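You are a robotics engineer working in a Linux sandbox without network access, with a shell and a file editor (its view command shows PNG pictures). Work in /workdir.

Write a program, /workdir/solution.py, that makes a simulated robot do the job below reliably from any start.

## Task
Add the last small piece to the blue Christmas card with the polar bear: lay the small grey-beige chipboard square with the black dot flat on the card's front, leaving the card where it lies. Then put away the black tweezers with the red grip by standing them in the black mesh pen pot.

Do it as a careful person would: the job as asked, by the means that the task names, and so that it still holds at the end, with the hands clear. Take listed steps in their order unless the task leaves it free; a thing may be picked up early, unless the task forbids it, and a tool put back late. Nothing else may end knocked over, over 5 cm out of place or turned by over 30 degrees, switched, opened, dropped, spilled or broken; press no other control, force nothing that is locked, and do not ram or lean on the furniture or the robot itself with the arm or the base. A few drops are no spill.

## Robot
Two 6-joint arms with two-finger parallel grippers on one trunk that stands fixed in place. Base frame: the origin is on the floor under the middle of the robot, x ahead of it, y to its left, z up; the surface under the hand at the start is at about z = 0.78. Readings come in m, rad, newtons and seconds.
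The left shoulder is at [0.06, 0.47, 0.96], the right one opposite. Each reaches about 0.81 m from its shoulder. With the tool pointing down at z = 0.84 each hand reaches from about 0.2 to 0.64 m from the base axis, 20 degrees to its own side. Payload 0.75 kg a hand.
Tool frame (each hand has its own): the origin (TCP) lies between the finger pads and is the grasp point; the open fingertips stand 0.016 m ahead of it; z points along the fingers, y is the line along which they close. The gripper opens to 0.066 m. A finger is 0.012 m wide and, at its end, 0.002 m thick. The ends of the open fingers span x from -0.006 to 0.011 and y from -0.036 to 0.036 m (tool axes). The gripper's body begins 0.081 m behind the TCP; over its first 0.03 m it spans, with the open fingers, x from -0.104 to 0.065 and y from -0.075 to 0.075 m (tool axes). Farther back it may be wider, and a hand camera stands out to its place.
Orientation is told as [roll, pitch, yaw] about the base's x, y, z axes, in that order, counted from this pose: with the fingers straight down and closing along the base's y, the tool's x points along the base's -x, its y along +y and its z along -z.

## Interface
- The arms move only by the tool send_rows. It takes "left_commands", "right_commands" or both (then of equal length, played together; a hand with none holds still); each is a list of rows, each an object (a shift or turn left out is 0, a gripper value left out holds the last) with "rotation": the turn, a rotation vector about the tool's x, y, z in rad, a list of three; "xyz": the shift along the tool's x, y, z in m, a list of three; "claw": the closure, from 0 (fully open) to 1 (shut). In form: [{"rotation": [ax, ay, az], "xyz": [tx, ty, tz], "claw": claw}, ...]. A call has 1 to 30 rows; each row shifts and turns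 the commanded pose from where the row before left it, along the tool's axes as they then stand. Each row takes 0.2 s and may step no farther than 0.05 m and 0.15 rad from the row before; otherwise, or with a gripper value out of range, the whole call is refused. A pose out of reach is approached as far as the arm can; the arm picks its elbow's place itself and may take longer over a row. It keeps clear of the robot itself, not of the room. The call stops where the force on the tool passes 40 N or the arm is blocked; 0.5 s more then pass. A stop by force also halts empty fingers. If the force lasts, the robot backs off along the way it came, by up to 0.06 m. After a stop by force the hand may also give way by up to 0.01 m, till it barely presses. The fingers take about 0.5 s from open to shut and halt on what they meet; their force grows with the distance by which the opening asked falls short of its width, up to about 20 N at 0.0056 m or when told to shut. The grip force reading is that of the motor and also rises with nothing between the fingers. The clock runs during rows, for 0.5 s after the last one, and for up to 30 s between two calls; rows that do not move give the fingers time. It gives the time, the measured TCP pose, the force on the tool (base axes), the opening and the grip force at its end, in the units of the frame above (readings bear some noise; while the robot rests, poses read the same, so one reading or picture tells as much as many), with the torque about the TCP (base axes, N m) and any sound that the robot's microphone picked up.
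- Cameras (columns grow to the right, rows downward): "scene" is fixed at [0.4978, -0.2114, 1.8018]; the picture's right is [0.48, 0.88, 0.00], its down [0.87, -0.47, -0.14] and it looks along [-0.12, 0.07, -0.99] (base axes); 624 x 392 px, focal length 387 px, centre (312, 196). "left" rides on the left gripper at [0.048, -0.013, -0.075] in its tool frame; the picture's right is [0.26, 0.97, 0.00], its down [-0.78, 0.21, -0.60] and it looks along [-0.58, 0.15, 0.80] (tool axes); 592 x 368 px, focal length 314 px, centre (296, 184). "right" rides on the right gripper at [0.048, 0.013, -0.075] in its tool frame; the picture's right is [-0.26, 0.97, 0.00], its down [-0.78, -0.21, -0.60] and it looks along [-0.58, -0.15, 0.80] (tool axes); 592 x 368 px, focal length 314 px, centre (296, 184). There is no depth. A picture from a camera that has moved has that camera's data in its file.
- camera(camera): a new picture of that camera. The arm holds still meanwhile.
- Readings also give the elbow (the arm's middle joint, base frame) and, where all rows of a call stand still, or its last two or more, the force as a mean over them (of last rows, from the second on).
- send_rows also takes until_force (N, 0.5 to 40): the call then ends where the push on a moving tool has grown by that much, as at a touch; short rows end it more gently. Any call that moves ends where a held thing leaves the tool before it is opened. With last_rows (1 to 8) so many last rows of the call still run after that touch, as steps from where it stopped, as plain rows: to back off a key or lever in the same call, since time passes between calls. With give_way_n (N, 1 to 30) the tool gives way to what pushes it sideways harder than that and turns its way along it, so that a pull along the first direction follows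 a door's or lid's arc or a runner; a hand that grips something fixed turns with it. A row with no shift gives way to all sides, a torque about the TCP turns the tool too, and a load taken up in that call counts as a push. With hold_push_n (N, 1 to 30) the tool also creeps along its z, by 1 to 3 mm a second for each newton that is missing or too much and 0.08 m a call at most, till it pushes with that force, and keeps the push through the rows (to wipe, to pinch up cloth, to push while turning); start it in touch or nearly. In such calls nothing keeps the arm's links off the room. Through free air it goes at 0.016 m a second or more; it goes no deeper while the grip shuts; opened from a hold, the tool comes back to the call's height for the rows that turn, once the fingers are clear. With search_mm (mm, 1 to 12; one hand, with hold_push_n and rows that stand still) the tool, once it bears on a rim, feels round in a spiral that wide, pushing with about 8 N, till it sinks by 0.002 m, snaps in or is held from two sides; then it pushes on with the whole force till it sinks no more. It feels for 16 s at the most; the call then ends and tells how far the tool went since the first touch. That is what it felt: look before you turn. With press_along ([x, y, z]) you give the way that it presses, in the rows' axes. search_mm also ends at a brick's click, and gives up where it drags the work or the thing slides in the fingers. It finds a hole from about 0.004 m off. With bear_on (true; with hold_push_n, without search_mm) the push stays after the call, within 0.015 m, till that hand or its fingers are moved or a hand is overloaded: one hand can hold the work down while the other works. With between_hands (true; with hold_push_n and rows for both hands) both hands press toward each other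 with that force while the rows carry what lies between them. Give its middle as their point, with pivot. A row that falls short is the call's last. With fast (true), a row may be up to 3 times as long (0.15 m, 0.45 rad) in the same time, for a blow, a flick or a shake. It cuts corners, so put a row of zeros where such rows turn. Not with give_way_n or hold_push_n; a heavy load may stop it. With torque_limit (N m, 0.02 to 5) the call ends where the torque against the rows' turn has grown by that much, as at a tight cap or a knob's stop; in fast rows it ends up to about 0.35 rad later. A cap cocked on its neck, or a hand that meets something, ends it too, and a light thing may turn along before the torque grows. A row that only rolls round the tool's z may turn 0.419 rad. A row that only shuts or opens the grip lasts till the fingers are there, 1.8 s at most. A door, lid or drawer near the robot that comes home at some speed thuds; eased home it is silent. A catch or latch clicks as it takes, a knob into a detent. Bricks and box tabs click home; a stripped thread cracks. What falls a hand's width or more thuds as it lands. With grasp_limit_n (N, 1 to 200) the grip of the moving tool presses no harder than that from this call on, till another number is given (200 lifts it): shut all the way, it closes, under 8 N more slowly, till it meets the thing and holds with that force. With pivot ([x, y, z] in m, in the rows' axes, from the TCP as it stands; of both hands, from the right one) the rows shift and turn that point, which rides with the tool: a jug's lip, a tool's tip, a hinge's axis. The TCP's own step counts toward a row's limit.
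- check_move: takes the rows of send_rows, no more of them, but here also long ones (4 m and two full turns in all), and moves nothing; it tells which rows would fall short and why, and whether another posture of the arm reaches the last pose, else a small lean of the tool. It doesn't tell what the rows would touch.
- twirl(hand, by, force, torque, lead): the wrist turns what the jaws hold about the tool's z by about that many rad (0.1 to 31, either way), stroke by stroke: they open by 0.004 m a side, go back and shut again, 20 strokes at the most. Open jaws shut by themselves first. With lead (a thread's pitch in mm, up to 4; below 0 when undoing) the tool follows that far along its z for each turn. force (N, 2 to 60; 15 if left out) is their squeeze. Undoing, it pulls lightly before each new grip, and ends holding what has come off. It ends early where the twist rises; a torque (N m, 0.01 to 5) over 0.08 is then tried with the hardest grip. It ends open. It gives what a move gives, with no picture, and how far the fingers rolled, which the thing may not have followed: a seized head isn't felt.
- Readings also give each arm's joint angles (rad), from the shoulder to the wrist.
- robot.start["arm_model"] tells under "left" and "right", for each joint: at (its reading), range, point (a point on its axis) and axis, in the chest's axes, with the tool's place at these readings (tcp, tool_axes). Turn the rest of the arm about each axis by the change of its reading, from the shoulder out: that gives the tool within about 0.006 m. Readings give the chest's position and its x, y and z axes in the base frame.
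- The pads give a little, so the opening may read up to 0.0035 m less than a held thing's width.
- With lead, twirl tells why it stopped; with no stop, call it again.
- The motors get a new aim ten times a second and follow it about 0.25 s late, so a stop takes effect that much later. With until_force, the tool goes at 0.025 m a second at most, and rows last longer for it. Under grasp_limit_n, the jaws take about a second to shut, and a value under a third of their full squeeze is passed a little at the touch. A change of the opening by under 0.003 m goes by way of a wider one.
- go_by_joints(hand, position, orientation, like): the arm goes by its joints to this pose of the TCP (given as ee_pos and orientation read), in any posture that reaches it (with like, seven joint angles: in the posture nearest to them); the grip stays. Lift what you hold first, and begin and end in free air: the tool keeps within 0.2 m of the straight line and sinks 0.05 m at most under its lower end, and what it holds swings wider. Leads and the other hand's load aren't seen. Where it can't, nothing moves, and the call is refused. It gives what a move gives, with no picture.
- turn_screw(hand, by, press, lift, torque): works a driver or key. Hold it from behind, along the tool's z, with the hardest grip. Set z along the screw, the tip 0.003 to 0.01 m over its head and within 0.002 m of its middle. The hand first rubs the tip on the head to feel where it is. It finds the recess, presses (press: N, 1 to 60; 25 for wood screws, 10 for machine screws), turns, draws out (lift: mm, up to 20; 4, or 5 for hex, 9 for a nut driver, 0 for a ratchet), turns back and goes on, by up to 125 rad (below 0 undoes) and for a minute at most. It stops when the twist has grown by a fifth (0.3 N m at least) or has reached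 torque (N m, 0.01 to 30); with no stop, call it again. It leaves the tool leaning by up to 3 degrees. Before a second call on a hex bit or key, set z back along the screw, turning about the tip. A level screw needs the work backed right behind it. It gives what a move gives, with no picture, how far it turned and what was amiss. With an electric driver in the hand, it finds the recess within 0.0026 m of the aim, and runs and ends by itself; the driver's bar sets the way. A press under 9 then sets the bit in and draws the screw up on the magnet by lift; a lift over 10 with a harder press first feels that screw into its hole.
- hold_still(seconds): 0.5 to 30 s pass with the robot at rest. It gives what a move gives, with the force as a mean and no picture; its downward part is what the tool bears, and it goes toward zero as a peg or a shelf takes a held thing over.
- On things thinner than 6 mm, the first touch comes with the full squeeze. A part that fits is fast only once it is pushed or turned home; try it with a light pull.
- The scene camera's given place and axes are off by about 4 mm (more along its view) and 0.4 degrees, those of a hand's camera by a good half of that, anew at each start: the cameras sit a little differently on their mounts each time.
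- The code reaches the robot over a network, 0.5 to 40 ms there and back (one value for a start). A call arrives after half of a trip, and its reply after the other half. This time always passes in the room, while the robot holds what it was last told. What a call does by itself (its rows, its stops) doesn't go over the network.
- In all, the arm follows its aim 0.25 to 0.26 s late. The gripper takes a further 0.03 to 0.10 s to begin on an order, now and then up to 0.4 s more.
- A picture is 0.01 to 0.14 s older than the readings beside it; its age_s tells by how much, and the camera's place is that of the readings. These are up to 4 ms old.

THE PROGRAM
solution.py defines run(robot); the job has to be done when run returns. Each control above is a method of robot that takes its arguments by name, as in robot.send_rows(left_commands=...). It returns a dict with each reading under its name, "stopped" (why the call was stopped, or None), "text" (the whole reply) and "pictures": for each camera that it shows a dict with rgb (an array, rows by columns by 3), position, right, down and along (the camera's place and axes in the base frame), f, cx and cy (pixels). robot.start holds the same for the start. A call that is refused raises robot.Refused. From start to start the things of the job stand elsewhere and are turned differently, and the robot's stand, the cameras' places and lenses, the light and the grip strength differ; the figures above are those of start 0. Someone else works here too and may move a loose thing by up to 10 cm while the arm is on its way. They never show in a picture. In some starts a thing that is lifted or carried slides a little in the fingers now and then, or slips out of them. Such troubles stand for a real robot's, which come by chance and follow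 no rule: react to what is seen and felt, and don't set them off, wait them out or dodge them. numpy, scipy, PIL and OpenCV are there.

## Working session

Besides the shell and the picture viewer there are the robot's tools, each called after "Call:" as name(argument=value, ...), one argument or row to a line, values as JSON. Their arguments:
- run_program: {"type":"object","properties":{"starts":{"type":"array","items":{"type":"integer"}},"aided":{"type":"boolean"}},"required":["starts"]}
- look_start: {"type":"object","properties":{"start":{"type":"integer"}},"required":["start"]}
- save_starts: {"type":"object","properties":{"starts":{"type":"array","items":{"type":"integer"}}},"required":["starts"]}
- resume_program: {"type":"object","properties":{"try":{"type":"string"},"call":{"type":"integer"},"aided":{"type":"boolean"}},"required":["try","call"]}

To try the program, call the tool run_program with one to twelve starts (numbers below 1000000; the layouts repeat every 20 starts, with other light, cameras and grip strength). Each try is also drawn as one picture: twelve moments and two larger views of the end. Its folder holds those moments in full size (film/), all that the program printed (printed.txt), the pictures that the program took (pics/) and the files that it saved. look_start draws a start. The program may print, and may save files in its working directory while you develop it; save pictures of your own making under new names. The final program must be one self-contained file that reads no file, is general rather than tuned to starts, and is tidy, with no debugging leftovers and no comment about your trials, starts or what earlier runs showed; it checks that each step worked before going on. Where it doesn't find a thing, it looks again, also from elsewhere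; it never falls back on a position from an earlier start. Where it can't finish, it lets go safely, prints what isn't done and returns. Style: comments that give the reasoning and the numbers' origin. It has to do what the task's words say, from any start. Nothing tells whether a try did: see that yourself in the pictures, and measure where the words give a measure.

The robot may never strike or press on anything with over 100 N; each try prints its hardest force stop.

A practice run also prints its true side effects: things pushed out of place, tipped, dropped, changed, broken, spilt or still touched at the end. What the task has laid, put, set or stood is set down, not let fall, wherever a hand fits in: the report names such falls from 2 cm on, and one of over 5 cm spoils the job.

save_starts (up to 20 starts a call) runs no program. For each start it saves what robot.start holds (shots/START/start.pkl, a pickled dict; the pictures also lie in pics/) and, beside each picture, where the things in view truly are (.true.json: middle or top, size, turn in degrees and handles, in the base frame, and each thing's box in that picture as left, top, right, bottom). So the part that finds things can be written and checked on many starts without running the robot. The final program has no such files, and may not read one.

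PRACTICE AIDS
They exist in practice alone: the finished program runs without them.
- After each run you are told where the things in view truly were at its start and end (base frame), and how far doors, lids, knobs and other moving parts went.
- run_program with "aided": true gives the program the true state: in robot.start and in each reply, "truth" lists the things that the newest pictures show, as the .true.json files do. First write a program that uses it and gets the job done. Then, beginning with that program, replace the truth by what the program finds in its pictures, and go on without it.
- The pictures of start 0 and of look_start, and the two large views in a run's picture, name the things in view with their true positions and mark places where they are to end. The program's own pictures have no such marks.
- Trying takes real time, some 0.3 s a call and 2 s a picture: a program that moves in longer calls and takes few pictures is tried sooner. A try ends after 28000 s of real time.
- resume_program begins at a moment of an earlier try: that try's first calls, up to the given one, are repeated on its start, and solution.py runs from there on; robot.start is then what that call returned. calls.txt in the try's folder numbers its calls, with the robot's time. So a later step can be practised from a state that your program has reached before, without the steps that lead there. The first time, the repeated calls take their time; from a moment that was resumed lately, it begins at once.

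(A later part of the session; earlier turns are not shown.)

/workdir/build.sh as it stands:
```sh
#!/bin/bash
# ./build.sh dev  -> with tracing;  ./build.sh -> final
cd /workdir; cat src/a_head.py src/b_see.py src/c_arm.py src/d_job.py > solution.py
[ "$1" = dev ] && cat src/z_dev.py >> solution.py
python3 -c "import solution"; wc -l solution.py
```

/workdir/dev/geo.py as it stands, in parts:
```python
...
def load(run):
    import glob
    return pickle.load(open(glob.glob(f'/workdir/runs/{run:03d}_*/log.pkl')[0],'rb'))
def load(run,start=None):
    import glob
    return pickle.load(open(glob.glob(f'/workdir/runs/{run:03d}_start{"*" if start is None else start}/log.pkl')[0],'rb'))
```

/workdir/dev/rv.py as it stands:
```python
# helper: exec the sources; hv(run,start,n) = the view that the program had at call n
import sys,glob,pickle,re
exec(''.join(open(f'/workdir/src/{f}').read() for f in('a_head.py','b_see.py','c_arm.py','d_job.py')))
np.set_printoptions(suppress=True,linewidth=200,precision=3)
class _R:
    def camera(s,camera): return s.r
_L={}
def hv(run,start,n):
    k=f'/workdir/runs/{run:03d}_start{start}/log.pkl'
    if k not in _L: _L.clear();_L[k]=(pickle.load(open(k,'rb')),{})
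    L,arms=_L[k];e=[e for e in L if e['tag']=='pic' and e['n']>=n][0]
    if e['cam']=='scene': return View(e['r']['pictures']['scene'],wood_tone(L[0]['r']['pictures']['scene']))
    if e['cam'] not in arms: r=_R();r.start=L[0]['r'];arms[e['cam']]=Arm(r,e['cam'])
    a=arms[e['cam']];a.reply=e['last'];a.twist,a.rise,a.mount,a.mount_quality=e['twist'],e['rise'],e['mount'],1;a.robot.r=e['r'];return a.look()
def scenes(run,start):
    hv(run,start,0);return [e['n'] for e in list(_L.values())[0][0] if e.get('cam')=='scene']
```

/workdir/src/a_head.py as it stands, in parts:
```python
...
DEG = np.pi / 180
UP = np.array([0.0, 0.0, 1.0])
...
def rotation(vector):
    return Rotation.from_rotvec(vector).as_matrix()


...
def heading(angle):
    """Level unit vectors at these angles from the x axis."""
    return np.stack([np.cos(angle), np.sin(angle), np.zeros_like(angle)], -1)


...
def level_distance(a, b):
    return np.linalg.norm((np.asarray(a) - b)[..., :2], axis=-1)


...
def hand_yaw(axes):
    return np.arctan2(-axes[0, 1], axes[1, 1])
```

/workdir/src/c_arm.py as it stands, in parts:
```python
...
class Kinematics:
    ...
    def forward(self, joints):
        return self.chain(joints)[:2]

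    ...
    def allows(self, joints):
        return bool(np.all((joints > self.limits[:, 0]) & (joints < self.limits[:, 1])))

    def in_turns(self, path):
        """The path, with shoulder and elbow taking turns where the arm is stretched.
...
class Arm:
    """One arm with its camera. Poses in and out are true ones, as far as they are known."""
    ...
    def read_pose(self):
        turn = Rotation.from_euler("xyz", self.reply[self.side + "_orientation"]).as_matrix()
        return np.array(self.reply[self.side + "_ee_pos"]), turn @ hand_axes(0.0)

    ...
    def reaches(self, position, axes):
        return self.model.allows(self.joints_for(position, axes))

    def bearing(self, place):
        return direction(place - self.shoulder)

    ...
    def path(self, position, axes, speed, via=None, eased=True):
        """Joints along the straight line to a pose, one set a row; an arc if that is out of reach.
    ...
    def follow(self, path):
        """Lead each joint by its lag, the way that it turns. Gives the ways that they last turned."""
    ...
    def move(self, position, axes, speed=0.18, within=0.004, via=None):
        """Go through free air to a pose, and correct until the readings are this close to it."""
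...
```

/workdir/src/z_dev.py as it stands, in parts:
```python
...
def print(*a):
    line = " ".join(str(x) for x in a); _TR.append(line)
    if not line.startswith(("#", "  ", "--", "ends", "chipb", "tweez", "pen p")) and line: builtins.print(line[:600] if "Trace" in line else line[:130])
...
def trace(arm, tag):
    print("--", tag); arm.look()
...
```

View /tmp/a.png

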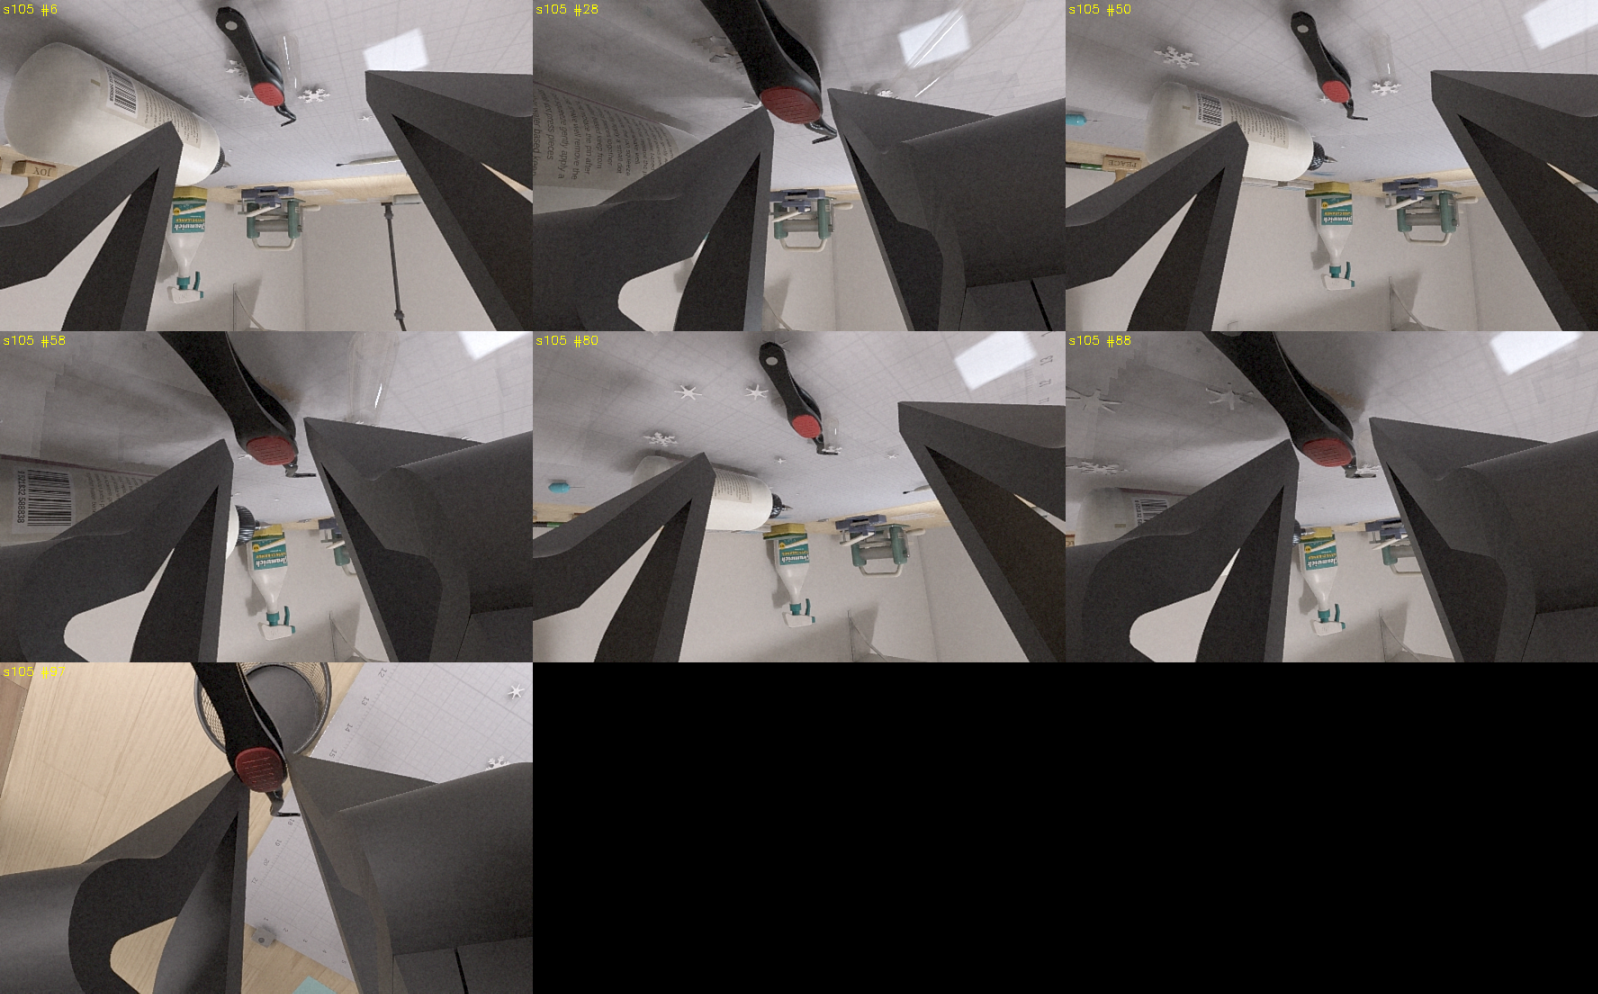

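```bash
cd /workdir && cat > dev/tdraw.py <<'EOF'
exec(open('/workdir/dev/rv.py').read())
for a in sys.argv[1:]:
    run,start=map(int,a.split(':'));hv(run,start,0);L=list(_L.values())[0][0]
    tr=open(f'/workdir/runs/{run:03d}_start{start}/trace.txt').read().split('\n')
    i=[i for i,l in enumerate(tr) if re.search(r'r grip  w1[3-6]',l) and ' move ' in tr[i+1]][0]
    n=int(re.match(r'#(\d+)',tr[i+1])[1]);yaw=float([l for l in tr if 'find_tweezers' in l][0].split('y')[-1])*DEG
    r=_R();r.start=L[0]['r'];arm=Arm(r,'right');arm.reply=[e for e in L if e.get('n')==n][0]['r']
    e=[e for e in L if e.get('n',0)<n and 'twist' in e][-1];arm.twist,arm.rise=e['twist'],e['rise']
    position,axes=arm.pose
    swing = rotation(heading(yaw + np.pi / 2) * 42 * DEG)
    wrist = arm.wrist + UP * 0.09 - heading(arm.bearing(arm.wrist)) * 0.003
    swung = wrist + swing @ (position - arm.wrist)
    P=arm.path(swung,swing@axes,0.12)
    print(a,'yaw',yaw/DEG,'hand',hand_yaw(axes)/DEG,P[0],P[-1]);print(np.array([(arm.model.forward(j)[0]-arm.read_pose[0])*1e3 for j in P]).round().T)
    print(tr[i+1][:200]);print(tr[i+2][:200])
EOF
python3 dev/tdraw.py 38:156 38:152 30:134 38:149; python3 - <<'EOF'
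import pickle
L=pickle.load(open('/workdir/runs/038_start149/log.pkl','rb'));seen={}
for e in L:
    for t in e['r'].get('truth',[]):
        c=t.get('centre') or t.get('top')
        if c and 0.55<c[0]<0.82 and -0.42<c[1]<-0.05 and c[2]<0.85 and 'tweez' not in t['name']: seen.setdefault((t['name'],round(c[0],2),round(c[1],2)),t)
for t in seen.values(): print(t['name'],t.get('centre'),t.get('size'),t.get('yaw'))
EOF
```

```text
38:156 yaw 76.0 hand 66.63956583003242 [ 0.368  1.054  0.826  0.648  0.67  -1.283] [ 0.369  0.922  0.779 -0.167  1.209 -0.945]
[[   0.    0.   -4.   -7.  -11.  -14.  -17.  -19.  -22.  -24.  -26.  -27.  -29.  -30.  -31.  -33.  -33.  -34.  -34.]
 [  -0.   -0.   -4.   -9.  -14.  -20.  -27.  -35.  -43.  -52.  -61.  -71.  -81.  -92. -103. -114. -120. -124. -125.]
 [   0.    0.    1.    1.    2.    3.    4.    6.    7.   10.   12.   15.   19.   23.   28.   33.   37.   39.   39.]]
#71(1) t118.4 r move to [ 0.6823 -0.1497  0.8269] err [-0.4 -0.4 -3.1] deg [-0.1  0.1 -0. ] F [22.8, 7.9, -2.7] w15.0/6.6  tweezers[0.689, -0.139, 0.805] y-103.0 t2
#72(1) t121.3 r move to [ 0.6481 -0.2756  0.8632] err [  7.8  61.7 -20.3] deg [17.2 -2.4  3.4] F [-2.1, -0.7, 1.5] w0.0/12.6 ! tweezers[0.661, -0.168, 0.794] y-95.0 t91
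38:152 yaw 76.0 hand 69.17139246911694 [ 0.276  1.053  0.82   0.729  0.794 -1.32 ] [ 0.269  0.973  0.666 -0.068  1.349 -0.996]
[[  -0.   -0.   -4.   -7.  -10.  -13.  -16.  -18.  -21.  -23.  -25.  -27.  -28.  -30.  -31.  -33.  -34.  -34.  -34.]
 [  -0.   -0.   -4.   -9.  -15.  -21.  -28.  -36.  -44.  -53.  -62.  -72.  -83.  -93. -104. -116. -122. -125. -127.]
 [  -0.   -0.    1.    2.    3.    4.    5.    6.    8.   10.   12.   15.   19.   22.   27.   32.   35.   36.   37.]]
#108(1) t181.6 r move to [ 0.686  -0.1931  0.8245] err [ 1.  -0.5 -0.3] deg [-0.1 -0.4 -0.2] F [-0.4, 0.9, -2.4] w14.6/8.8  tweezers[0.69, -0.191, 0.809] y-106.0 t8
#109(1) t185.1 r move to [ 0.6527 -0.3205  0.8617] err [  5.3  34.3 -14.4] deg [ 9.6 -1.1  2.4] F [18.7, 4.8, 2.2] w0.0/13.6 ! tweezers[0.66, -0.249, 0.79] y-93.0 t0
30:134 yaw 76.0 hand 67.37934437442506 [ 0.285  1.07   0.77   0.671  0.826 -1.264] [ 0.281  0.973  0.654 -0.102  1.361 -0.996]
[[   0.    0.   -4.   -7.  -10.  -13.  -16.  -19.  -21.  -24.  -26.  -28.  -29.  -31.  -33.  -34.  -34.  -35.]
 [  -0.   -0.   -5.  -11.  -17.  -25.  -33.  -42.  -51.  -61.  -71.  -82.  -93. -105. -117. -123. -127. -129.]
 [  -0.   -0.    1.    2.    3.    5.    6.    8.   11.   13.   16.   20.   24.   29.   35.   38.   40.   41.]]
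#79(1) t132.3 r move to [ 0.6871 -0.1907  0.8277] err [ 0.8 -0.2 -0.6] deg [-0.2 -0.3 -0. ] F [-1.0, -0.2, -8.4] w14.8/7.6  tweezers[0.691, -0.191, 0.81] y-106.0 t7
#80(1) t135.3 r move to [ 0.6532 -0.3193  0.8683] err [  8.4  50.3 -15.4] deg [13.8 -2.2  3.3] F [0.6, 0.0, 2.7] w0.0/18.3 ! tweezers[0.659, -0.231, 0.791] y-114.0 t1
38:149 yaw 76.0 hand 67.87841527649748 [ 0.259  1.038  0.839  0.768  0.791 -1.369] [ 0.256  0.936  0.73  -0.062  1.287 -1.018]
[[   0.    0.   -4.   -7.  -10.  -13.  -16.  -19.  -21.  -23.  -25.  -27.  -28.  -30.  -31.  -33.  -33.  -34.  -34.]
 [  -0.   -0.   -4.   -9.  -14.  -21.  -27.  -35.  -43.  -52.  -61.  -71.  -81.  -92. -103. -114. -120. -124. -125.]
 [   0.    0.    1.    2.    2.    3.    4.    5.    7.    9.   11.   13.   16.   20.   24.   29.   32.   34.   35.]]
#52(1) t85.9 r move to [ 0.6893 -0.2014  0.8278] err [ 0.8  0.6 -1.1] deg [-0.1 -0.1  0.3] F [2.8, 2.2, -9.2] w15.0/7.1  tweezers[0.69, -0.189, 0.807] y-101.0 t1
#53(1) t90.2 r move to [ 0.6561 -0.3262  0.8614] err [0.8 2.4 2.1] deg [ 0.3 -0.1  0.3] F [22.1, 5.7, -3.9] w14.5/6.1  tweezers[0.657, -0.329, 0.85] y-105.0 t40
feathery paper snowflake [0.637, -0.182, 0.786] [0.02, 0.018, 0.0] -72.0
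pick cap [0.641, -0.229, 0.791] [0.01, 0.01, 0.038] 69.0
pointed paper snowflake [0.608, -0.33, 0.786] [0.021, 0.018, 0.0] -82.0
pointed paper snowflake [0.661, -0.228, 0.786] [0.021, 0.018, 0.0] -70.0
nozzle cap [0.728, -0.146, 0.811] [0.026, 0.026, 0.046] -10.0
glue bottle [0.73, -0.219, 0.811] [0.051, 0.051, 0.125] 0.0
sequin box lid [0.777, -0.183, 0.796] None None
paper star [0.675, -0.195, 0.786] [0.012, 0.011, 0.0] -70.0
paper star [0.608, -0.128, 0.786] [0.012, 0.011, 0.0] -75.0
paper star [0.59, -0.29, 0.786] [0.012, 0.011, 0.0] -73.0
paper star [0.618, -0.275, 0.786] [0.012, 0.011, 0.0] -85.0
paper star [0.64, -0.298, 0.786] [0.012, 0.011, 0.0] -60.0
```

```bash
cd /workdir && python3 - <<'EOF'
import sys
sys.path.insert(0,'/workdir/dev'); from sub import sub
sub('d_job.py',[('''        swing = rotation(heading(yaw + np.pi / 2) * 42 * DEG)
        wrist = arm.wrist + UP * 0.09 - heading(arm.bearing(arm.wrist)) * 0.003
        swung = wrist + swing @ (position - arm.wrist)
        # The gripper's body stands out 0.13 m from the TCP, and must not swing low by the pot.
        has_room = level_distance([position, swung], self.pot.place).min() > 0.18
        if has_room and arm.reaches(swung, swing @ axes):
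            arm.move(swung, swing @ axes, speed=0.12, within=0.02)
''','''        shares = np.linspace(0, 1, 16)[:, None]
        swings = rotation(shares * heading(yaw + np.pi / 2) * 42 * DEG)
        wrists = arm.wrist + shares * (UP * 0.09 - heading(arm.bearing(arm.wrist)) * 0.003)
        way = wrists + swings @ (position - arm.wrist)
        path = np.array(list(map(arm.joints_for, way, swings @ axes)))
        # The gripper's body stands out 0.13 m from the TCP, and must not swing low by the pot.
        if level_distance(way, self.pot.place).min() > 0.18 and arm.model.allows(path[1:]):
            arm.follow(arm.model.in_turns(path))
''')])
EOF
./build.sh dev; grep -n "force\|Setb" runs/038_start152/printed.txt runs/038_start152/calls.txt | head; python3 - <<'EOF'
import pickle
L=pickle.load(open('/workdir/runs/038_start152/log.pkl','rb'))
for e in L:
    if e['r'].get('stopped'): print(e['n'],e['r']['stopped'])
EOF
tail -22 runs/038_start152/trace.txt | cut -c1-200
```

```text
1458 solution.py
runs/038_start152/printed.txt:1:Setback: stopped in row 5 (left hand): the held thing left the tool; the commanded pose is now the measured one
runs/038_start152/printed.txt:2:Setback: stopped in row 7 (left hand): the held thing left the tool; the commanded pose is now the measured one
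runs/038_start152/printed.txt:3:Setback: stopped in row 15 (right hand): the held thing left the tool; the commanded pose is now the measured one
19 stopped in row 5 (left hand): the held thing left the tool; the commanded pose is now the measured one
46 stopped in row 7 (left hand): the held thing left the tool; the commanded pose is now the measured one
109 stopped in row 15 (right hand): the held thing left the tool; the commanded pose is now the measured one
112 stopped in row 4 (right hand): the force on the tool passed its limit at 40 N (the readings are from after the stop); the commanded pose is now the measured one
#131(1) t224.9 r set_opening  w14.8/9.2  
#131(1) t224.9 r grip  w14.8/9.2  
#132(1) t226.2 r move to [ 0.6607 -0.253   0.8267] err [-1.8  2.5 -1.4] deg [0.  0.2 0.5] F [12.4, 2.0, -9.4] w14.8/9.6  tweezers[0.661, -0.247, 0.808] y-97.0 t6
#133(1) t230.2 r move to [ 0.6422 -0.3816  0.8634] err [-1.8  1.2 -1.6] deg [0.1 0.3 0.1] F [8.1, 1.2, -7.6] w14.8/8.6  tweezers[0.642, -0.39, 0.848] y-95.0 t42
#134(1) t236.2 r move to [ 0.4523 -0.3742  0.9804] err [ 2.2 -1.7  1.6] deg [ 0.1 -0.7 -0.2] F [23.8, 4.1, 3.7] w14.8/8.9  tweezers[0.441, -0.377, 0.975] y-170.0 t68
#135(1) t236.2 r look  w14.8/8.9  
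    find_rim [ 408. -373.  776.] y0.0
#136(1) t240.7 r move to [ 0.4083 -0.3751  0.8954] err [ 3.2 -1.3  2. ] deg [-0.2 -0.7  0.1] F [4.8, 1.6, 6.4] w14.8/9.0  tweezers[0.397, -0.378, 0.891] y-170.0 t68
#137(1) t240.7 r look  w14.8/9.0  
    find_rim [ 407. -375.  778.] y0.0
#138(1) t242.8 r move to [ 0.3993 -0.3771  0.8654] err [-0.2  0.   0.9] deg [ 0.1 -0.3  0.5] F [4.5, 0.9, 5.8] w14.8/8.5  tweezers[0.385, -0.379, 0.86] y-169.0 t68
#139(1) t243.9 r set_opening  w21.8/0.0  tweezers[0.385, -0.383, 0.839] y-158.0 t70
#140(1) t247.3 r move to [ 0.3993 -0.3771  0.9784] err [-4.2 -0.5 -2.3] deg [-0.2  0.7  0.1] F [-2.1, 1.3, -9.5] w21.8/0.0  tweezers[0.385, -0.383, 0.839] y-157.0 t70
#141(1) t248.6 r set_opening  w66.1/0.0  
#142(1) t250.4 r move to [ 0.4493 -0.3772  0.9784] err [-2.   0.8  0.2] deg [-0.1  0.2  0.1] F [-21.8, -3.5, -5.2] w66.1/0.0  
#143(1) t250.4 r look  w66.1/0.0  
    find_rim [ 408. -374.  776.] y0.0
    shows_in_pot True
#144(1) t254.2 r move to [ 0.2497 -0.52    1.1   ] err [ 1.4 -2.6 -0.8] deg [ 0.6 -0.2 -0.2] F [10.9, -2.5, 6.8] w66.1/0.0  
    find_square [380.6  13.2 786. ] y162.4
    find_card [392.  -2. 780.] y340.0
# end 
```

```bash
cd /workdir && grep "^#109\|^#11[0-5]" runs/038_start152/trace.txt | cut -c1-220; python3 - <<'EOF'
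exec(open('/workdir/dev/rv.py').read())
L=pickle.load(open('/workdir/runs/038_start152/log.pkl','rb'))
for e in L:
    if e.get('n') in (109,110,111,112,113): print(e['n'],e['r']['right_joint angles'],e['r']['right_ft_force']); 
    if e.get('n')==112:
        for r in e['kw']['right_commands']: print(np.round(np.array(r['xyz'])*1e3,1),np.round(np.array(r['rotation']),3))
EOF
```

```text
#109(1) t185.1 r move to [ 0.6527 -0.3205  0.8617] err [  5.3  34.3 -14.4] deg [ 9.6 -1.1  2.4] F [18.7, 4.8, 2.2] w0.0/13.6 ! tweezers[0.66, -0.249, 0.79] y-93.0 t0
#110(1) t186.0 r set_opening  w0.0/14.0  
#110(1) t186.0 r grip  w0.0/14.0  
#111(1) t187.2 r set_opening  w20.0/0.1  
#112(1) t188.9 r move to [ 0.6574 -0.2859  0.8509] err [ 5.8  1.  18.3] deg [ 0.9 -1.8  0.1] F [-9.1, -2.1, -1.5] w20.0/0.1 ! 
#113(1) t191.7 r move to [ 0.6492 -0.2947  0.93  ] err [ 0.5 -1.   8.7] deg [ 0.5 -0.7 -0.5] F [28.7, 7.8, 4.2] w20.0/0.0  
#114(1) t198.1 r move to [ 0.2497 -0.52    1.1   ] err [ 0.9 -2.1  2.1] deg [ 0.2 -1.3  0.2] F [12.2, -2.3, 6.6] w20.0/0.1  
#115(1) t199.5 r set_opening  w66.1/0.0  
109 [0.271, 0.984, 0.0, 0.702, 0.094, 1.23, -1.051] [18.7, 4.8, 2.2]
110 [0.271, 0.984, 0.0, 0.703, 0.096, 1.23, -1.051] [16.7, 4.7, 3.6]
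111 [0.271, 0.984, 0.0, 0.702, 0.096, 1.236, -1.051] [-27.1, -7.7, -2.5]
112 [0.267, 0.963, 0.0, 0.674, 0.101, 1.248, -1.052] [-9.1, -2.1, -1.5]
[ -5.1  -6.6 -17.8] [ 0.023 -0.017  0.004]
[ -6.   -6.3 -19.1] [ 0.028 -0.017 -0.003]
[-0.1 -0.1 -0.9] [ 0.  0. -0.]
[-0.1 -0.1 -0.5] [ 0.  0. -0.]
113 [0.255, 0.831, 0.0, 0.7, 0.105, 1.342, -1.047] [28.7, 7.8, 4.2]
```

Call:
run_program(
  starts=[159,160,161,162,163,164,165,166,167,168,169,170],
  aided=true,
)

```text
start 159: the program ran to its end; ended at 135 s after 73 calls; force stops 0; side effects: none; picture: runs/046_start159/film.png
truly, at the start (base frame, m): chipboard square middle [0.377, 0.17, 0.781], turned 31.0 degrees; tweezers middle [0.688, -0.189, 0.791], turned -99.0 degrees; pen pot middle [0.425, -0.243, 0.829], turned 155.0 degrees; card front middle [0.395, -0.04, 0.782], turned to -0.0 degrees (shut 0.0, open 172.0); ribbon bow middle [0.424, -0.053, 0.786], turned to -0.0 degrees (shut -4.0, open 60.0); ribbon bow middle [0.454, -0.054, 0.783], turned to -4.5 degrees (shut -9.0, open 60.0); wax pick middle [0.587, 0.013, 0.79], turned 99.0 degrees
truly, at the end (base frame, m): chipboard square middle [0.377, -0.045, 0.785], turned 39.0 degrees; christmas card middle [0.396, -0.038, 0.78], turned 157.0 degrees; tweezers middle [0.405, -0.242, 0.838], turned -178.0 degrees; pen pot middle [0.424, -0.247, 0.829], turned 153.0 degrees; tweezer grip middle [0.407, -0.244, 0.846], turned to -0.0 degrees (shut 0.0, open 4.0); card offcut middle [0.525, 0.594, 0.784], turned -95.0 degrees; card offcut middle [0.525, 0.618, 0.784], turned -91.0 degrees; scrap tray middle [0.525, 0.63, 0.792], turned -90.0 degrees; card offcut middle [0.525, 0.642, 0.784], turned -87.0 degrees; card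 offcut middle [0.525, 0.666, 0.784], turned -83.0 degrees
truly, parts that move: card front turns from 0 (shut) to 172 (open) degrees: -0 at the start, -0 to -0 on the way, -0 at the end; ribbon bow turns from -4 (shut) to 60 (open) degrees: -0 at the start, -0 to 0.1 on the way, 0.1 at the end; ribbon bow turns from -9 (shut) to 60 (open) degrees: -4.5 at the start, -4.5 to -4.4 on the way, -4.5 at the end; tweezer grip turns from 0 (shut) to 4 (open) degrees: -0 at the start, -0 to -0 on the way, -0 at the end; sequin box lid turns from 0 (shut) to 150 (open) degrees: -0 at the start, -0 to -0 on the way, -0 at the end; ribbon bow turns from -9 (shut) to 60 (open) degrees: -4.5 at the start, -4.5 to -4.5 on the way, -4.5 at the end

start 160: the program ran to its end; ended at 225 s after 132 calls; force stops 0; side effects: none; picture: runs/046_start160/film.png
truly, at the start (base frame, m): chipboard square middle [0.379, -0.01, 0.781], turned 29.0 degrees; tweezers middle [0.688, -0.189, 0.791], turned -99.0 degrees; pen pot middle [0.4, -0.276, 0.829], turned -44.0 degrees; ribbon bow middle [0.379, -0.196, 0.783], turned to -4.5 degrees (shut -9.0, open 60.0); ribbon bow middle [0.371, -0.167, 0.786], turned to -0.0 degrees (shut -4.0, open 60.0); card front middle [0.374, -0.136, 0.782], turned to -0.0 degrees (shut 0.0, open 172.0); pointed paper snowflake middle [0.608, -0.33, 0.786], turned -82.0 degrees; gift tag middle [0.639, -0.505, 0.78], turned -94.0 degrees; wax pick middle [0.587, 0.013, 0.79], turned 99.0 degrees; gift tag middle [0.687, -0.505, 0.78], turned -89.0 degrees; tweezer grip middle [0.686, -0.196, 0.796], turned to -0.0 degrees (shut 0.0, open 4.0); glue bottle middle [0.73, -0.219, 0.811], turned 0.0 degrees
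truly, at the end (base frame, m): chipboard square middle [0.36, -0.115, 0.785], turned 86.0 degrees; tweezers middle [0.377, -0.274, 0.84], turned 167.0 degrees; pen pot middle [0.4, -0.276, 0.829], turned -44.0 degrees; tweezer grip middle [0.38, -0.275, 0.848], turned to -0.0 degrees (shut 0.0, open 4.0); scrap tray middle [0.525, 0.63, 0.792], turned -90.0 degrees
truly, parts that move: ribbon bow turns from -9 (shut) to 60 (open) degrees: -4.5 at the start, -4.5 to -4.5 on the way, -4.5 at the end; ribbon bow turns from -4 (shut) to 60 (open) degrees: -0 at the start, -0 to -0 on the way, -0 at the end; card front turns from 0 (shut) to 172 (open) degrees: -0 at the start, -0 to -0 on the way, -0 at the end; tweezer grip turns from 0 (shut) to 4 (open) degrees: -0 at the start, -0 to 1.5 on the way, -0 at the end; sequin box lid turns from 0 (shut) to 150 (open) degrees: -0 at the start, -0 to -0 on the way, -0 at the end; ribbon bow turns from -4 (shut) to 60 (open) degrees: 0.2 at the start, 0.2 to 0.2 on the way, 0.2 at the end; ribbon bow turns from -9 (shut) to 60 (open) degrees: -4.6 at the start, -4.6 to -4.6 on the way, -4.6 at the end; ribbon bow turns from -4 (shut) to 60 (open) degrees: 0.3 at the start, 0.3 to 0.3 on the way, 0.3 at the end
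Setback: stopped in row 16 (right hand): the held thing left the tool; the commanded pose is now the measured one
Setback: stopped in row 5 (right hand): the held thing left the tool; the commanded pose is now the measured one

start 161: the program ran to its end; ended at 124 s after 72 calls; force stops 0; side effects: none; picture: runs/046_start161/film.png
truly, at the start (base frame, m): chipboard square middle [0.404, 0.144, 0.781], turned -39.0 degrees; tweezers middle [0.688, -0.189, 0.791], turned -99.0 degrees; pen pot middle [0.355, -0.306, 0.829], turned 70.0 degrees; card front middle [0.394, 0.001, 0.782], turned to -0.0 degrees (shut 0.0, open 172.0); ribbon bow middle [0.41, -0.025, 0.786], turned to -0.0 degrees (shut -4.0, open 60.0); ribbon bow middle [0.436, -0.042, 0.783], turned to -4.5 degrees (shut -9.0, open 60.0); wax pick middle [0.587, 0.013, 0.79], turned 99.0 degrees; pointed paper snowflake middle [0.608, -0.33, 0.786], turned -82.0 degrees; pick cap middle [0.641, -0.23, 0.791], turned 69.0 degrees; feathery paper snowflake middle [0.637, -0.182, 0.786], turned -72.0 degrees
truly, at the end (base frame, m): chipboard square middle [0.373, 0.001, 0.785], turned -53.0 degrees; christmas card middle [0.395, 0.002, 0.78], turned 125.0 degrees; tweezers middle [0.351, -0.305, 0.83], turned -160.0 degrees; pen pot middle [0.356, -0.309, 0.829], turned 69.0 degrees; tweezer grip middle [0.35, -0.311, 0.837], turned to -0.0 degrees (shut 0.0, open 4.0); card offcut middle [0.525, 0.594, 0.784], turned -95.0 degrees; card offcut middle [0.525, 0.618, 0.784], turned -91.0 degrees; scrap tray middle [0.525, 0.63, 0.792], turned -90.0 degrees; card offcut middle [0.525, 0.642, 0.784], turned -87.0 degrees; card offcut middle [0.525, 0.666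, 0.784], turned -83.0 degrees
truly, parts that move: card front turns from 0 (shut) to 172 (open) degrees: -0 at the start, -0 to -0 on the way, -0 at the end; ribbon bow turns from -4 (shut) to 60 (open) degrees: -0 at the start, -0 to 0.1 on the way, 0.1 at the end; ribbon bow turns from -9 (shut) to 60 (open) degrees: -4.5 at the start, -4.5 to -4.4 on the way, -4.4 at the end; tweezer grip turns from 0 (shut) to 4 (open) degrees: -0 at the start, -0 to -0 on the way, -0 at the end; sequin box lid turns from 0 (shut) to 150 (open) degrees: -0 at the start, -0 to -0 on the way, -0 at the end; ribbon bow turns from -9 (shut) to 60 (open) degrees: -4.4 at the start, -4.5 to -4.4 on the way, -4.5 at the end; ribbon bow turns from -9 (shut) to 60 (open) degrees: -4.5 at the start, -4.5 to -4.5 on the way, -4.5 at the end

start 162: the program ran to its end; ended at 125 s after 71 calls; force stops 0; side effects: none; picture: runs/046_start162/film.png
truly, at the start (base frame, m): chipboard square middle [0.391, 0.155, 0.781], turned 160.0 degrees; tweezers middle [0.688, -0.189, 0.791], turned -99.0 degrees; pen pot middle [0.365, -0.376, 0.829], turned -160.0 degrees; ribbon bow middle [0.341, -0.025, 0.783], turned to -4.5 degrees (shut -9.0, open 60.0); ribbon bow middle [0.366, -0.008, 0.786], turned to -0.0 degrees (shut -4.0, open 60.0); card front middle [0.396, -0.002, 0.782], turned to -0.0 degrees (shut 0.0, open 172.0); pointed paper snowflake middle [0.608, -0.33, 0.786], turned -82.0 degrees; pick cap middle [0.641, -0.23, 0.791], turned 69.0 degrees; wax pick middle [0.587, 0.013, 0.79], turned 99.0 degrees; pointed paper snowflake middle [0.661, -0.228, 0.786], turned -70.0 degrees; tweezer grip middle [0.686, -0.196, 0.796], turned to -0.0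 degrees (shut 0.0, open 4.0); gift tag middle [0.639, -0.505, 0.78], turned -94.0 degrees; glue bottle middle [0.73, -0.219, 0.811], turned 0.0 degrees
truly, at the end (base frame, m): chipboard square middle [0.403, 0.016, 0.785], turned 103.0 degrees; tweezers middle [0.338, -0.385, 0.842], turned -160.0 degrees; pen pot middle [0.364, -0.376, 0.829], turned -159.0 degrees; tweezer grip middle [0.341, -0.385, 0.85], turned to -0.0 degrees (shut 0.0, open 4.0)
truly, parts that move: ribbon bow turns from -9 (shut) to 60 (open) degrees: -4.5 at the start, -4.5 to -4.1 on the way, -4.5 at the end; ribbon bow turns from -4 (shut) to 60 (open) degrees: -0 at the start, -4 to -0 on the way, -4 at the end; card front turns from 0 (shut) to 172 (open) degrees: -0 at the start, -0 to -0 on the way, -0 at the end; tweezer grip turns from 0 (shut) to 4 (open) degrees: -0 at the start, -0 to -0 on the way, -0 at the end; sequin box lid turns from 0 (shut) to 150 (open) degrees: -0 at the start, -0 to -0 on the way, -0 at the end

start 163: the program ran to its end; ended at 120 s after 67 calls; force stops 0; side effects: none; picture: runs/046_start163/film.png
truly, at the start (base frame, m): chipboard square middle [0.383, 0.049, 0.781], turned -1.0 degrees; tweezers middle [0.688, -0.189, 0.791], turned -99.0 degrees; pen pot middle [0.321, -0.287, 0.829], turned -111.0 degrees; card front middle [0.388, -0.069, 0.782], turned to -0.0 degrees (shut 0.0, open 172.0); ribbon bow middle [0.419, -0.066, 0.786], turned to -0.0 degrees (shut -4.0, open 60.0); ribbon bow middle [0.446, -0.051, 0.783], turned to -4.5 degrees (shut -9.0, open 60.0); wax pick middle [0.587, 0.013, 0.79], turned 99.0 degrees
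truly, at the end (base frame, m): chipboard square middle [0.379, -0.09, 0.785], turned 6.0 degrees; tweezers middle [0.312, -0.284, 0.831], turned -127.0 degrees; pen pot middle [0.321, -0.287, 0.829], turned -111.0 degrees; tweezer grip middle [0.314, -0.287, 0.839], turned to -0.0 degrees (shut 0.0, open 4.0)
truly, parts that move: card front turns from 0 (shut) to 172 (open) degrees: -0 at the start, -0 to -0 on the way, -0 at the end; ribbon bow turns from -4 (shut) to 60 (open) degrees: -0 at the start, -0 to 0.1 on the way, 0.1 at the end; ribbon bow turns from -9 (shut) to 60 (open) degrees: -4.5 at the start, -4.5 to -4.3 on the way, -4.5 at the end; tweezer grip turns from 0 (shut) to 4 (open) degrees: -0 at the start, -0 to -0 on the way, -0 at the end; sequin box lid turns from 0 (shut) to 150 (open) degrees: -0 at the start, -0 to -0 on the way, -0 at the end; ribbon bow turns from -4 (shut) to 60 (open) degrees: 0.1 at the start, 0.1 to 0.1 on the way, 0.1 at the end; ribbon bow turns from -9 (shut) to 60 (open) degrees: -4.5 at the start, -4.5 to -4.5 on the way, -4.5 at the end

start 164: the program ran to its end; ended at 130 s after 71 calls; force stops 0; side effects: none; picture: runs/046_start164/film.png
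truly, at the start (base frame, m): chipboard square middle [0.397, 0.176, 0.781], turned -56.0 degrees; tweezers middle [0.688, -0.189, 0.791], turned -99.0 degrees; pen pot middle [0.422, -0.325, 0.829], turned -126.0 degrees; card front middle [0.393, 0.021, 0.782], turned to -0.0 degrees (shut 0.0, open 172.0); ribbon bow middle [0.406, -0.007, 0.786], turned to -0.0 degrees (shut -4.0, open 60.0); ribbon bow middle [0.428, -0.028, 0.783], turned to -4.5 degrees (shut -9.0, open 60.0); wax pick middle [0.587, 0.013, 0.79], turned 99.0 degrees; feathery paper snowflake middle [0.637, -0.182, 0.786], turned -72.0 degrees; pick cap middle [0.641, -0.229, 0.791], turned 69.0 degrees; pointed paper snowflake middle [0.608, -0.33, 0.786], turned -82.0 degrees
truly, at the end (base frame, m): chipboard square middle [0.374, 0.023, 0.785], turned -62.0 degrees; christmas card middle [0.394, 0.022, 0.78], turned 117.0 degrees; tweezers middle [0.415, -0.316, 0.832], turned -165.0 degrees; pen pot middle [0.422, -0.327, 0.829], turned -127.0 degrees; tweezer grip middle [0.415, -0.321, 0.839], turned to -0.0 degrees (shut 0.0, open 4.0); card offcut middle [0.525, 0.594, 0.784], turned -95.0 degrees; card offcut middle [0.525, 0.618, 0.784], turned -91.0 degrees; scrap tray middle [0.525, 0.63, 0.792], turned -90.0 degrees; card offcut middle [0.525, 0.642, 0.784], turned -87.0 degrees; card offcut middle [0.525, 0.666, 0.784], turned -83.0 degrees
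truly, parts that move: card front turns from 0 (shut) to 172 (open) degrees: -0 at the start, -0 to -0 on the way, -0 at the end; ribbon bow turns from -4 (shut) to 60 (open) degrees: -0 at the start, -3.8 to -0 on the way, -3.5 at the end; ribbon bow turns from -9 (shut) to 60 (open) degrees: -4.5 at the start, -4.5 to -4.3 on the way, -4.5 at the end; tweezer grip turns from 0 (shut) to 4 (open) degrees: -0 at the start, -0 to -0 on the way, -0 at the end; sequin box lid turns from 0 (shut) to 150 (open) degrees: -0 at the start, -0 to -0 on the way, -0 at the end; ribbon bow turns from -4 (shut) to 60 (open) degrees: -3.8 at the start, -3.8 to -3.8 on the way, -3.8 at the end; ribbon bow turns from -9 (shut) to 60 (open) degrees: -4.5 at the start, -4.5 to -4.5 on the way, -4.5 at the end

start 165: the program ran to its end; ended at 132 s after 70 calls; force stops 0; side effects: none; picture: runs/046_start165/film.png
truly, at the start (base frame, m): chipboard square middle [0.388, 0.221, 0.781], turned 165.0 degrees; tweezers middle [0.688, -0.189, 0.791], turned -99.0 degrees; pen pot middle [0.441, -0.239, 0.829], turned -70.0 degrees; ribbon bow middle [0.347, -0.086, 0.783], turned to -4.5 degrees (shut -9.0, open 60.0); ribbon bow middle [0.372, -0.069, 0.786], turned to -0.0 degrees (shut -4.0, open 60.0); card front middle [0.402, -0.063, 0.782], turned to -0.0 degrees (shut 0.0, open 172.0); pointed paper snowflake middle [0.608, -0.33, 0.786], turned -82.0 degrees; pick cap middle [0.641, -0.229, 0.791], turned 69.0 degrees; feathery paper snowflake middle [0.637, -0.182, 0.786], turned -72.0 degrees; wax pick middle [0.587, 0.013, 0.79], turned 99.0 degrees; pointed paper snowflake middle [0.661, -0.228, 0.786], turned -70.0 degrees; tweezer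 grip middle [0.686, -0.196, 0.796], turned to -0.0 degrees (shut 0.0, open 4.0)
truly, at the end (base frame, m): chipboard square middle [0.406, -0.033, 0.785], turned -162.0 degrees; tweezers middle [0.426, -0.227, 0.838], turned 155.0 degrees; pen pot middle [0.441, -0.239, 0.829], turned -70.0 degrees; card offcut middle [0.525, 0.594, 0.784], turned -95.0 degrees; card offcut middle [0.525, 0.618, 0.784], turned -91.0 degrees; scrap tray middle [0.525, 0.63, 0.792], turned -90.0 degrees; tweezer grip middle [0.427, -0.229, 0.847], turned to -0.0 degrees (shut 0.0, open 4.0); card offcut middle [0.525, 0.642, 0.784], turned -87.0 degrees; card offcut middle [0.525, 0.666, 0.784], turned -83.0 degrees
truly, parts that move: ribbon bow turns from -9 (shut) to 60 (open) degrees: -4.5 at the start, -4.5 to -4.2 on the way, -4.5 at the end; ribbon bow turns from -4 (shut) to 60 (open) degrees: -0 at the start, -0 to 0.2 on the way, 0.2 at the end; card front turns from 0 (shut) to 172 (open) degrees: -0 at the start, -0 to -0 on the way, -0 at the end; tweezer grip turns from 0 (shut) to 4 (open) degrees: -0 at the start, -0 to -0 on the way, -0 at the end; sequin box lid turns from 0 (shut) to 150 (open) degrees: -0 at the start, -0 to -0 on the way, -0 at the end

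start 166: the program ran to its end; ended at 164 s after 90 calls; force stops 0; side effects: none; picture: runs/046_start166/film.png
truly, at the start (base frame, m): chipboard square middle [0.379, 0.224, 0.781], turned -124.0 degrees; tweezers middle [0.688, -0.189, 0.791], turned -99.0 degrees; pen pot middle [0.442, -0.39, 0.829], turned -121.0 degrees; card front middle [0.384, 0.001, 0.782], turned to -0.0 degrees (shut 0.0, open 172.0); ribbon bow middle [0.412, 0.015, 0.786], turned to -0.0 degrees (shut -4.0, open 60.0); ribbon bow middle [0.431, 0.039, 0.783], turned to -4.5 degrees (shut -9.0, open 60.0); pointed paper snowflake middle [0.608, -0.33, 0.786], turned -82.0 degrees; pick cap middle [0.641, -0.229, 0.791], turned 69.0 degrees; feathery paper snowflake middle [0.637, -0.182, 0.786], turned -72.0 degrees; wax pick middle [0.587, 0.013, 0.79], turned 99.0 degrees; pointed paper snowflake middle [0.661, -0.228, 0.786], turned -70.0 degrees; tweezer grip middle [0.686, -0.196, 0.796], turned to -0.0 degrees (shut 0.0, open 4.0)
truly, at the end (base frame, m): chipboard square middle [0.382, -0.015, 0.785], turned -145.0 degrees; tweezers middle [0.467, -0.377, 0.878], turned 142.0 degrees; pen pot middle [0.444, -0.389, 0.829], turned -120.0 degrees; tweezer grip middle [0.462, -0.373, 0.883], turned to -0.0 degrees (shut 0.0, open 4.0); card offcut middle [0.525, 0.594, 0.784], turned -95.0 degrees; card offcut middle [0.525, 0.618, 0.784], turned -91.0 degrees; scrap tray middle [0.525, 0.63, 0.792], turned -90.0 degrees
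truly, parts that move: card front turns from 0 (shut) to 172 (open) degrees: -0 at the start, -0 to -0 on the way, -0 at the end; ribbon bow turns from -4 (shut) to 60 (open) degrees: -0 at the start, -3.4 to -0 on the way, -3.4 at the end; ribbon bow turns from -9 (shut) to 60 (open) degrees: -4.5 at the start, -4.5 to -4.2 on the way, -4.2 at the end; tweezer grip turns from 0 (shut) to 4 (open) degrees: -0 at the start, -0 to -0 on the way, -0 at the end; sequin box lid turns from 0 (shut) to 150 (open) degrees: -0 at the start, -0 to -0 on the way, -0 at the end; ribbon bow turns from -9 (shut) to 60 (open) degrees: -4.1 at the start, -4.5 to -4.1 on the way, -4.5 at the end
Setback: the left hand cannot reach [0.376 0.218 0.793]
Setback: stopped in row 9 (right hand): the held thing left the tool; the commanded pose is now the measured one

start 167: the program ran to its end; ended at 129 s after 68 calls; force stops 0; side effects: none; picture: runs/046_start167/film.png
truly, at the start (base frame, m): chipboard square middle [0.41, 0.149, 0.781], turned -99.0 degrees; tweezers middle [0.688, -0.139, 0.791], turned -99.0 degrees; pen pot middle [0.324, -0.271, 0.829], turned -122.0 degrees; ribbon bow middle [0.355, -0.04, 0.783], turned to -4.5 degrees (shut -9.0, open 60.0); ribbon bow middle [0.385, -0.04, 0.786], turned to -0.0 degrees (shut -4.0, open 60.0); card front middle [0.413, -0.053, 0.782], turned to -0.0 degrees (shut 0.0, open 172.0); wax pick middle [0.587, 0.063, 0.79], turned 99.0 degrees
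truly, at the end (base frame, m): chipboard square middle [0.428, -0.048, 0.785], turned -127.0 degrees; tweezers middle [0.303, -0.274, 0.839], turned -170.0 degrees; pen pot middle [0.324, -0.271, 0.829], turned -122.0 degrees; tweezer grip middle [0.305, -0.274, 0.848], turned to -0.0 degrees (shut 0.0, open 4.0)
truly, parts that move: ribbon bow turns from -9 (shut) to 60 (open) degrees: -4.5 at the start, -4.5 to -4.4 on the way, -4.5 at the end; ribbon bow turns from -4 (shut) to 60 (open) degrees: -0 at the start, -4 to -0 on the way, -4 at the end; card front turns from 0 (shut) to 172 (open) degrees: -0 at the start, -0 to -0 on the way, -0 at the end; tweezer grip turns from 0 (shut) to 4 (open) degrees: -0 at the start, -0 to -0 on the way, -0 at the end; sequin box lid turns from 0 (shut) to 150 (open) degrees: -0 at the start, -0 to -0 on the way, -0 at the end

start 168: the program ran to its end; ended at 140 s after 65 calls; force stops 0; side effects: none; picture: runs/046_start168/film.png
truly, at the start (base frame, m): chipboard square middle [0.402, 0.107, 0.781], turned 41.0 degrees; tweezers middle [0.688, -0.189, 0.791], turned -99.0 degrees; pen pot middle [0.449, -0.304, 0.829], turned -33.0 degrees; card front middle [0.401, -0.133, 0.782], turned to -0.0 degrees (shut 0.0, open 172.0); ribbon bow middle [0.422, -0.11, 0.786], turned to -0.0 degrees (shut -4.0, open 60.0); ribbon bow middle [0.432, -0.081, 0.783], turned to -4.5 degrees (shut -9.0, open 60.0); pointed paper snowflake middle [0.608, -0.33, 0.786], turned -82.0 degrees; wax pick middle [0.587, 0.013, 0.79], turned 99.0 degrees; pick cap middle [0.641, -0.229, 0.791], turned 69.0 degrees; feathery paper snowflake middle [0.637, -0.182, 0.786], turned -72.0 degrees; pointed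 paper snowflake middle [0.661, -0.228, 0.786], turned -70.0 degrees; tweezer grip middle [0.686, -0.196, 0.796], turned to -0.0 degrees (shut 0.0, open 4.0)
truly, at the end (base frame, m): chipboard square middle [0.404, -0.145, 0.785], turned -39.0 degrees; tweezers middle [0.433, -0.29, 0.838], turned 166.0 degrees; pen pot middle [0.449, -0.304, 0.829], turned -33.0 degrees; tweezer grip middle [0.434, -0.292, 0.847], turned to -0.0 degrees (shut 0.0, open 4.0); card offcut middle [0.525, 0.594, 0.784], turned -95.0 degrees; card offcut middle [0.525, 0.618, 0.784], turned -91.0 degrees; scrap tray middle [0.525, 0.63, 0.792], turned -90.0 degrees; card offcut middle [0.525, 0.642, 0.784], turned -87.0 degrees; card offcut middle [0.525, 0.666, 0.784], turned -83.0 degrees
truly, parts that move: card front turns from 0 (shut) to 172 (open) degrees: -0 at the start, -0 to -0 on the way, -0 at the end; ribbon bow turns from -4 (shut) to 60 (open) degrees: -0 at the start, -0 to -0 on the way, -0 at the end; ribbon bow turns from -9 (shut) to 60 (open) degrees: -4.5 at the start, -4.5 to -4.5 on the way, -4.5 at the end; tweezer grip turns from 0 (shut) to 4 (open) degrees: -0 at the start, -0 to -0 on the way, -0 at the end; sequin box lid turns from 0 (shut) to 150 (open) degrees: -0 at the start, -0 to -0 on the way, -0 at the end; ribbon bow turns from -4 (shut) to 60 (open) degrees: -4 at the start, -4 to -4 on the way, -4 at the end; ribbon bow turns from -9 (shut) to 60 (open) degrees: -3.9 at the start, -4.5 to -3.9 on the way, -4.5 at the end; ribbon bow turns from -4 (shut) to 60 (open) degrees: -4 at the start, -4 to -3.6 on the way, -4 at the end

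start 169: the program ran to its end; ended at 122 s after 66 calls; force stops 0; side effects: none; picture: runs/046_start169/film.png
truly, at the start (base frame, m): chipboard square middle [0.369, 0.217, 0.781], turned 180.0 degrees; tweezers middle [0.688, -0.189, 0.791], turned -99.0 degrees; pen pot middle [0.339, -0.24, 0.829], turned 168.0 degrees; card front middle [0.385, -0.002, 0.782], turned to -0.0 degrees (shut 0.0, open 172.0); ribbon bow middle [0.376, -0.032, 0.786], turned to -0.0 degrees (shut -4.0, open 60.0); ribbon bow middle [0.38, -0.062, 0.783], turned to -4.5 degrees (shut -9.0, open 60.0); wax pick middle [0.587, 0.013, 0.79], turned 99.0 degrees; feathery paper snowflake middle [0.637, -0.182, 0.786], turned -72.0 degrees; pick cap middle [0.641, -0.23, 0.791], turned 69.0 degrees
truly, at the end (base frame, m): chipboard square middle [0.373, 0.012, 0.785], turned 165.0 degrees; tweezers middle [0.319, -0.234, 0.839], turned -180.0 degrees; pen pot middle [0.339, -0.24, 0.829], turned 168.0 degrees; tweezer grip middle [0.319, -0.238, 0.847], turned to -0.0 degrees (shut 0.0, open 4.0); card offcut middle [0.525, 0.594, 0.784], turned -95.0 degrees; card offcut middle [0.525, 0.618, 0.784], turned -91.0 degrees; scrap tray middle [0.525, 0.63, 0.792], turned -90.0 degrees; card offcut middle [0.525, 0.642, 0.784], turned -87.0 degrees; card offcut middle [0.525, 0.666, 0.784], turned -83.0 degrees
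truly, parts that move: card front turns from 0 (shut) to 172 (open) degrees: -0 at the start, -0 to -0 on the way, -0 at the end; ribbon bow turns from -4 (shut) to 60 (open) degrees: -0 at the start, -3.8 to -0 on the way, -3.8 at the end; ribbon bow turns from -9 (shut) to 60 (open) degrees: -4.5 at the start, -4.5 to -3.8 on the way, -3.8 at the end; tweezer grip turns from 0 (shut) to 4 (open) degrees: -0 at the start, -0 to -0 on the way, -0 at the end; sequin box lid turns from 0 (shut) to 150 (open) degrees: -0 at the start, -0 to -0 on the way, -0 at the end; ribbon bow turns from -9 (shut) to 60 (open) degrees: -4.1 at the start, -4.5 to -4.1 on the way, -4.5 at the end

start 170: the program ran to its end; ended at 125 s after 55 calls; force stops 0; side effects: none; picture: runs/046_start170/film.png
truly, at the start (base frame, m): chipboard square middle [0.378, 0.258, 0.781], turned 107.0 degrees; tweezers middle [0.688, -0.139, 0.791], turned -99.0 degrees; pen pot middle [0.428, -0.351, 0.829], turned -8.0 degrees; ribbon bow middle [0.331, 0.124, 0.783], turned to -4.5 degrees (shut -9.0, open 60.0); ribbon bow middle [0.357, 0.107, 0.786], turned to -0.0 degrees (shut -4.0, open 60.0); card front middle [0.373, 0.081, 0.782], turned to -0.0 degrees (shut 0.0, open 172.0); feathery paper snowflake middle [0.637, -0.132, 0.786], turned -72.0 degrees; pick cap middle [0.641, -0.18, 0.791], turned 69.0 degrees; pointed paper snowflake middle [0.608, -0.28, 0.786], turned -82.0 degrees; wax pick middle [0.587, 0.063, 0.79], turned 99.0 degrees; pointed paper snowflake middle [0.661, -0.178, 0.786], turned -70.0 degrees
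truly, at the end (base frame, m): chipboard square middle [0.391, 0.079, 0.785], turned 128.0 degrees; tweezers middle [0.706, -0.049, 0.79], turned -94.0 degrees; pen pot middle [0.428, -0.351, 0.829], turned -8.0 degrees; card offcut middle [0.525, 0.668, 0.784], turned -91.0 degrees
truly, parts that move: ribbon bow turns from -9 (shut) to 60 (open) degrees: -4.5 at the start, -4.5 to -4.1 on the way, -4.1 at the end; ribbon bow turns from -4 (shut) to 60 (open) degrees: -0 at the start, -0.1 to -0 on the way, -0.1 at the end; card front turns from 0 (shut) to 172 (open) degrees: -0 at the start, -0 to -0 on the way, -0 at the end; tweezer grip turns from 0 (shut) to 4 (open) degrees: -0 at the start, -0 to -0 on the way, -0 at the end; sequin box lid turns from 0 (shut) to 150 (open) degrees: -0 at the start, -0 to -0 on the way, -0 at the end; ribbon bow turns from -9 (shut) to 60 (open) degrees: -4.5 at the start, -4.5 to -4.5 on the way, -4.5 at the end
Setback: the hand does not see the tweezers at the same place as before
Setback: no hand can get at the tweezers
Setback: no hand can get at the tweezers
Setback: no hand can get at the tweezers
Setback: no hand can get at the tweezers
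Setback: no hand can get at the tweezers
Setback: no hand can get at the tweezers
Setback: no hand can get at the tweezers
Not done: the tweezers are not seen in the pot.
```

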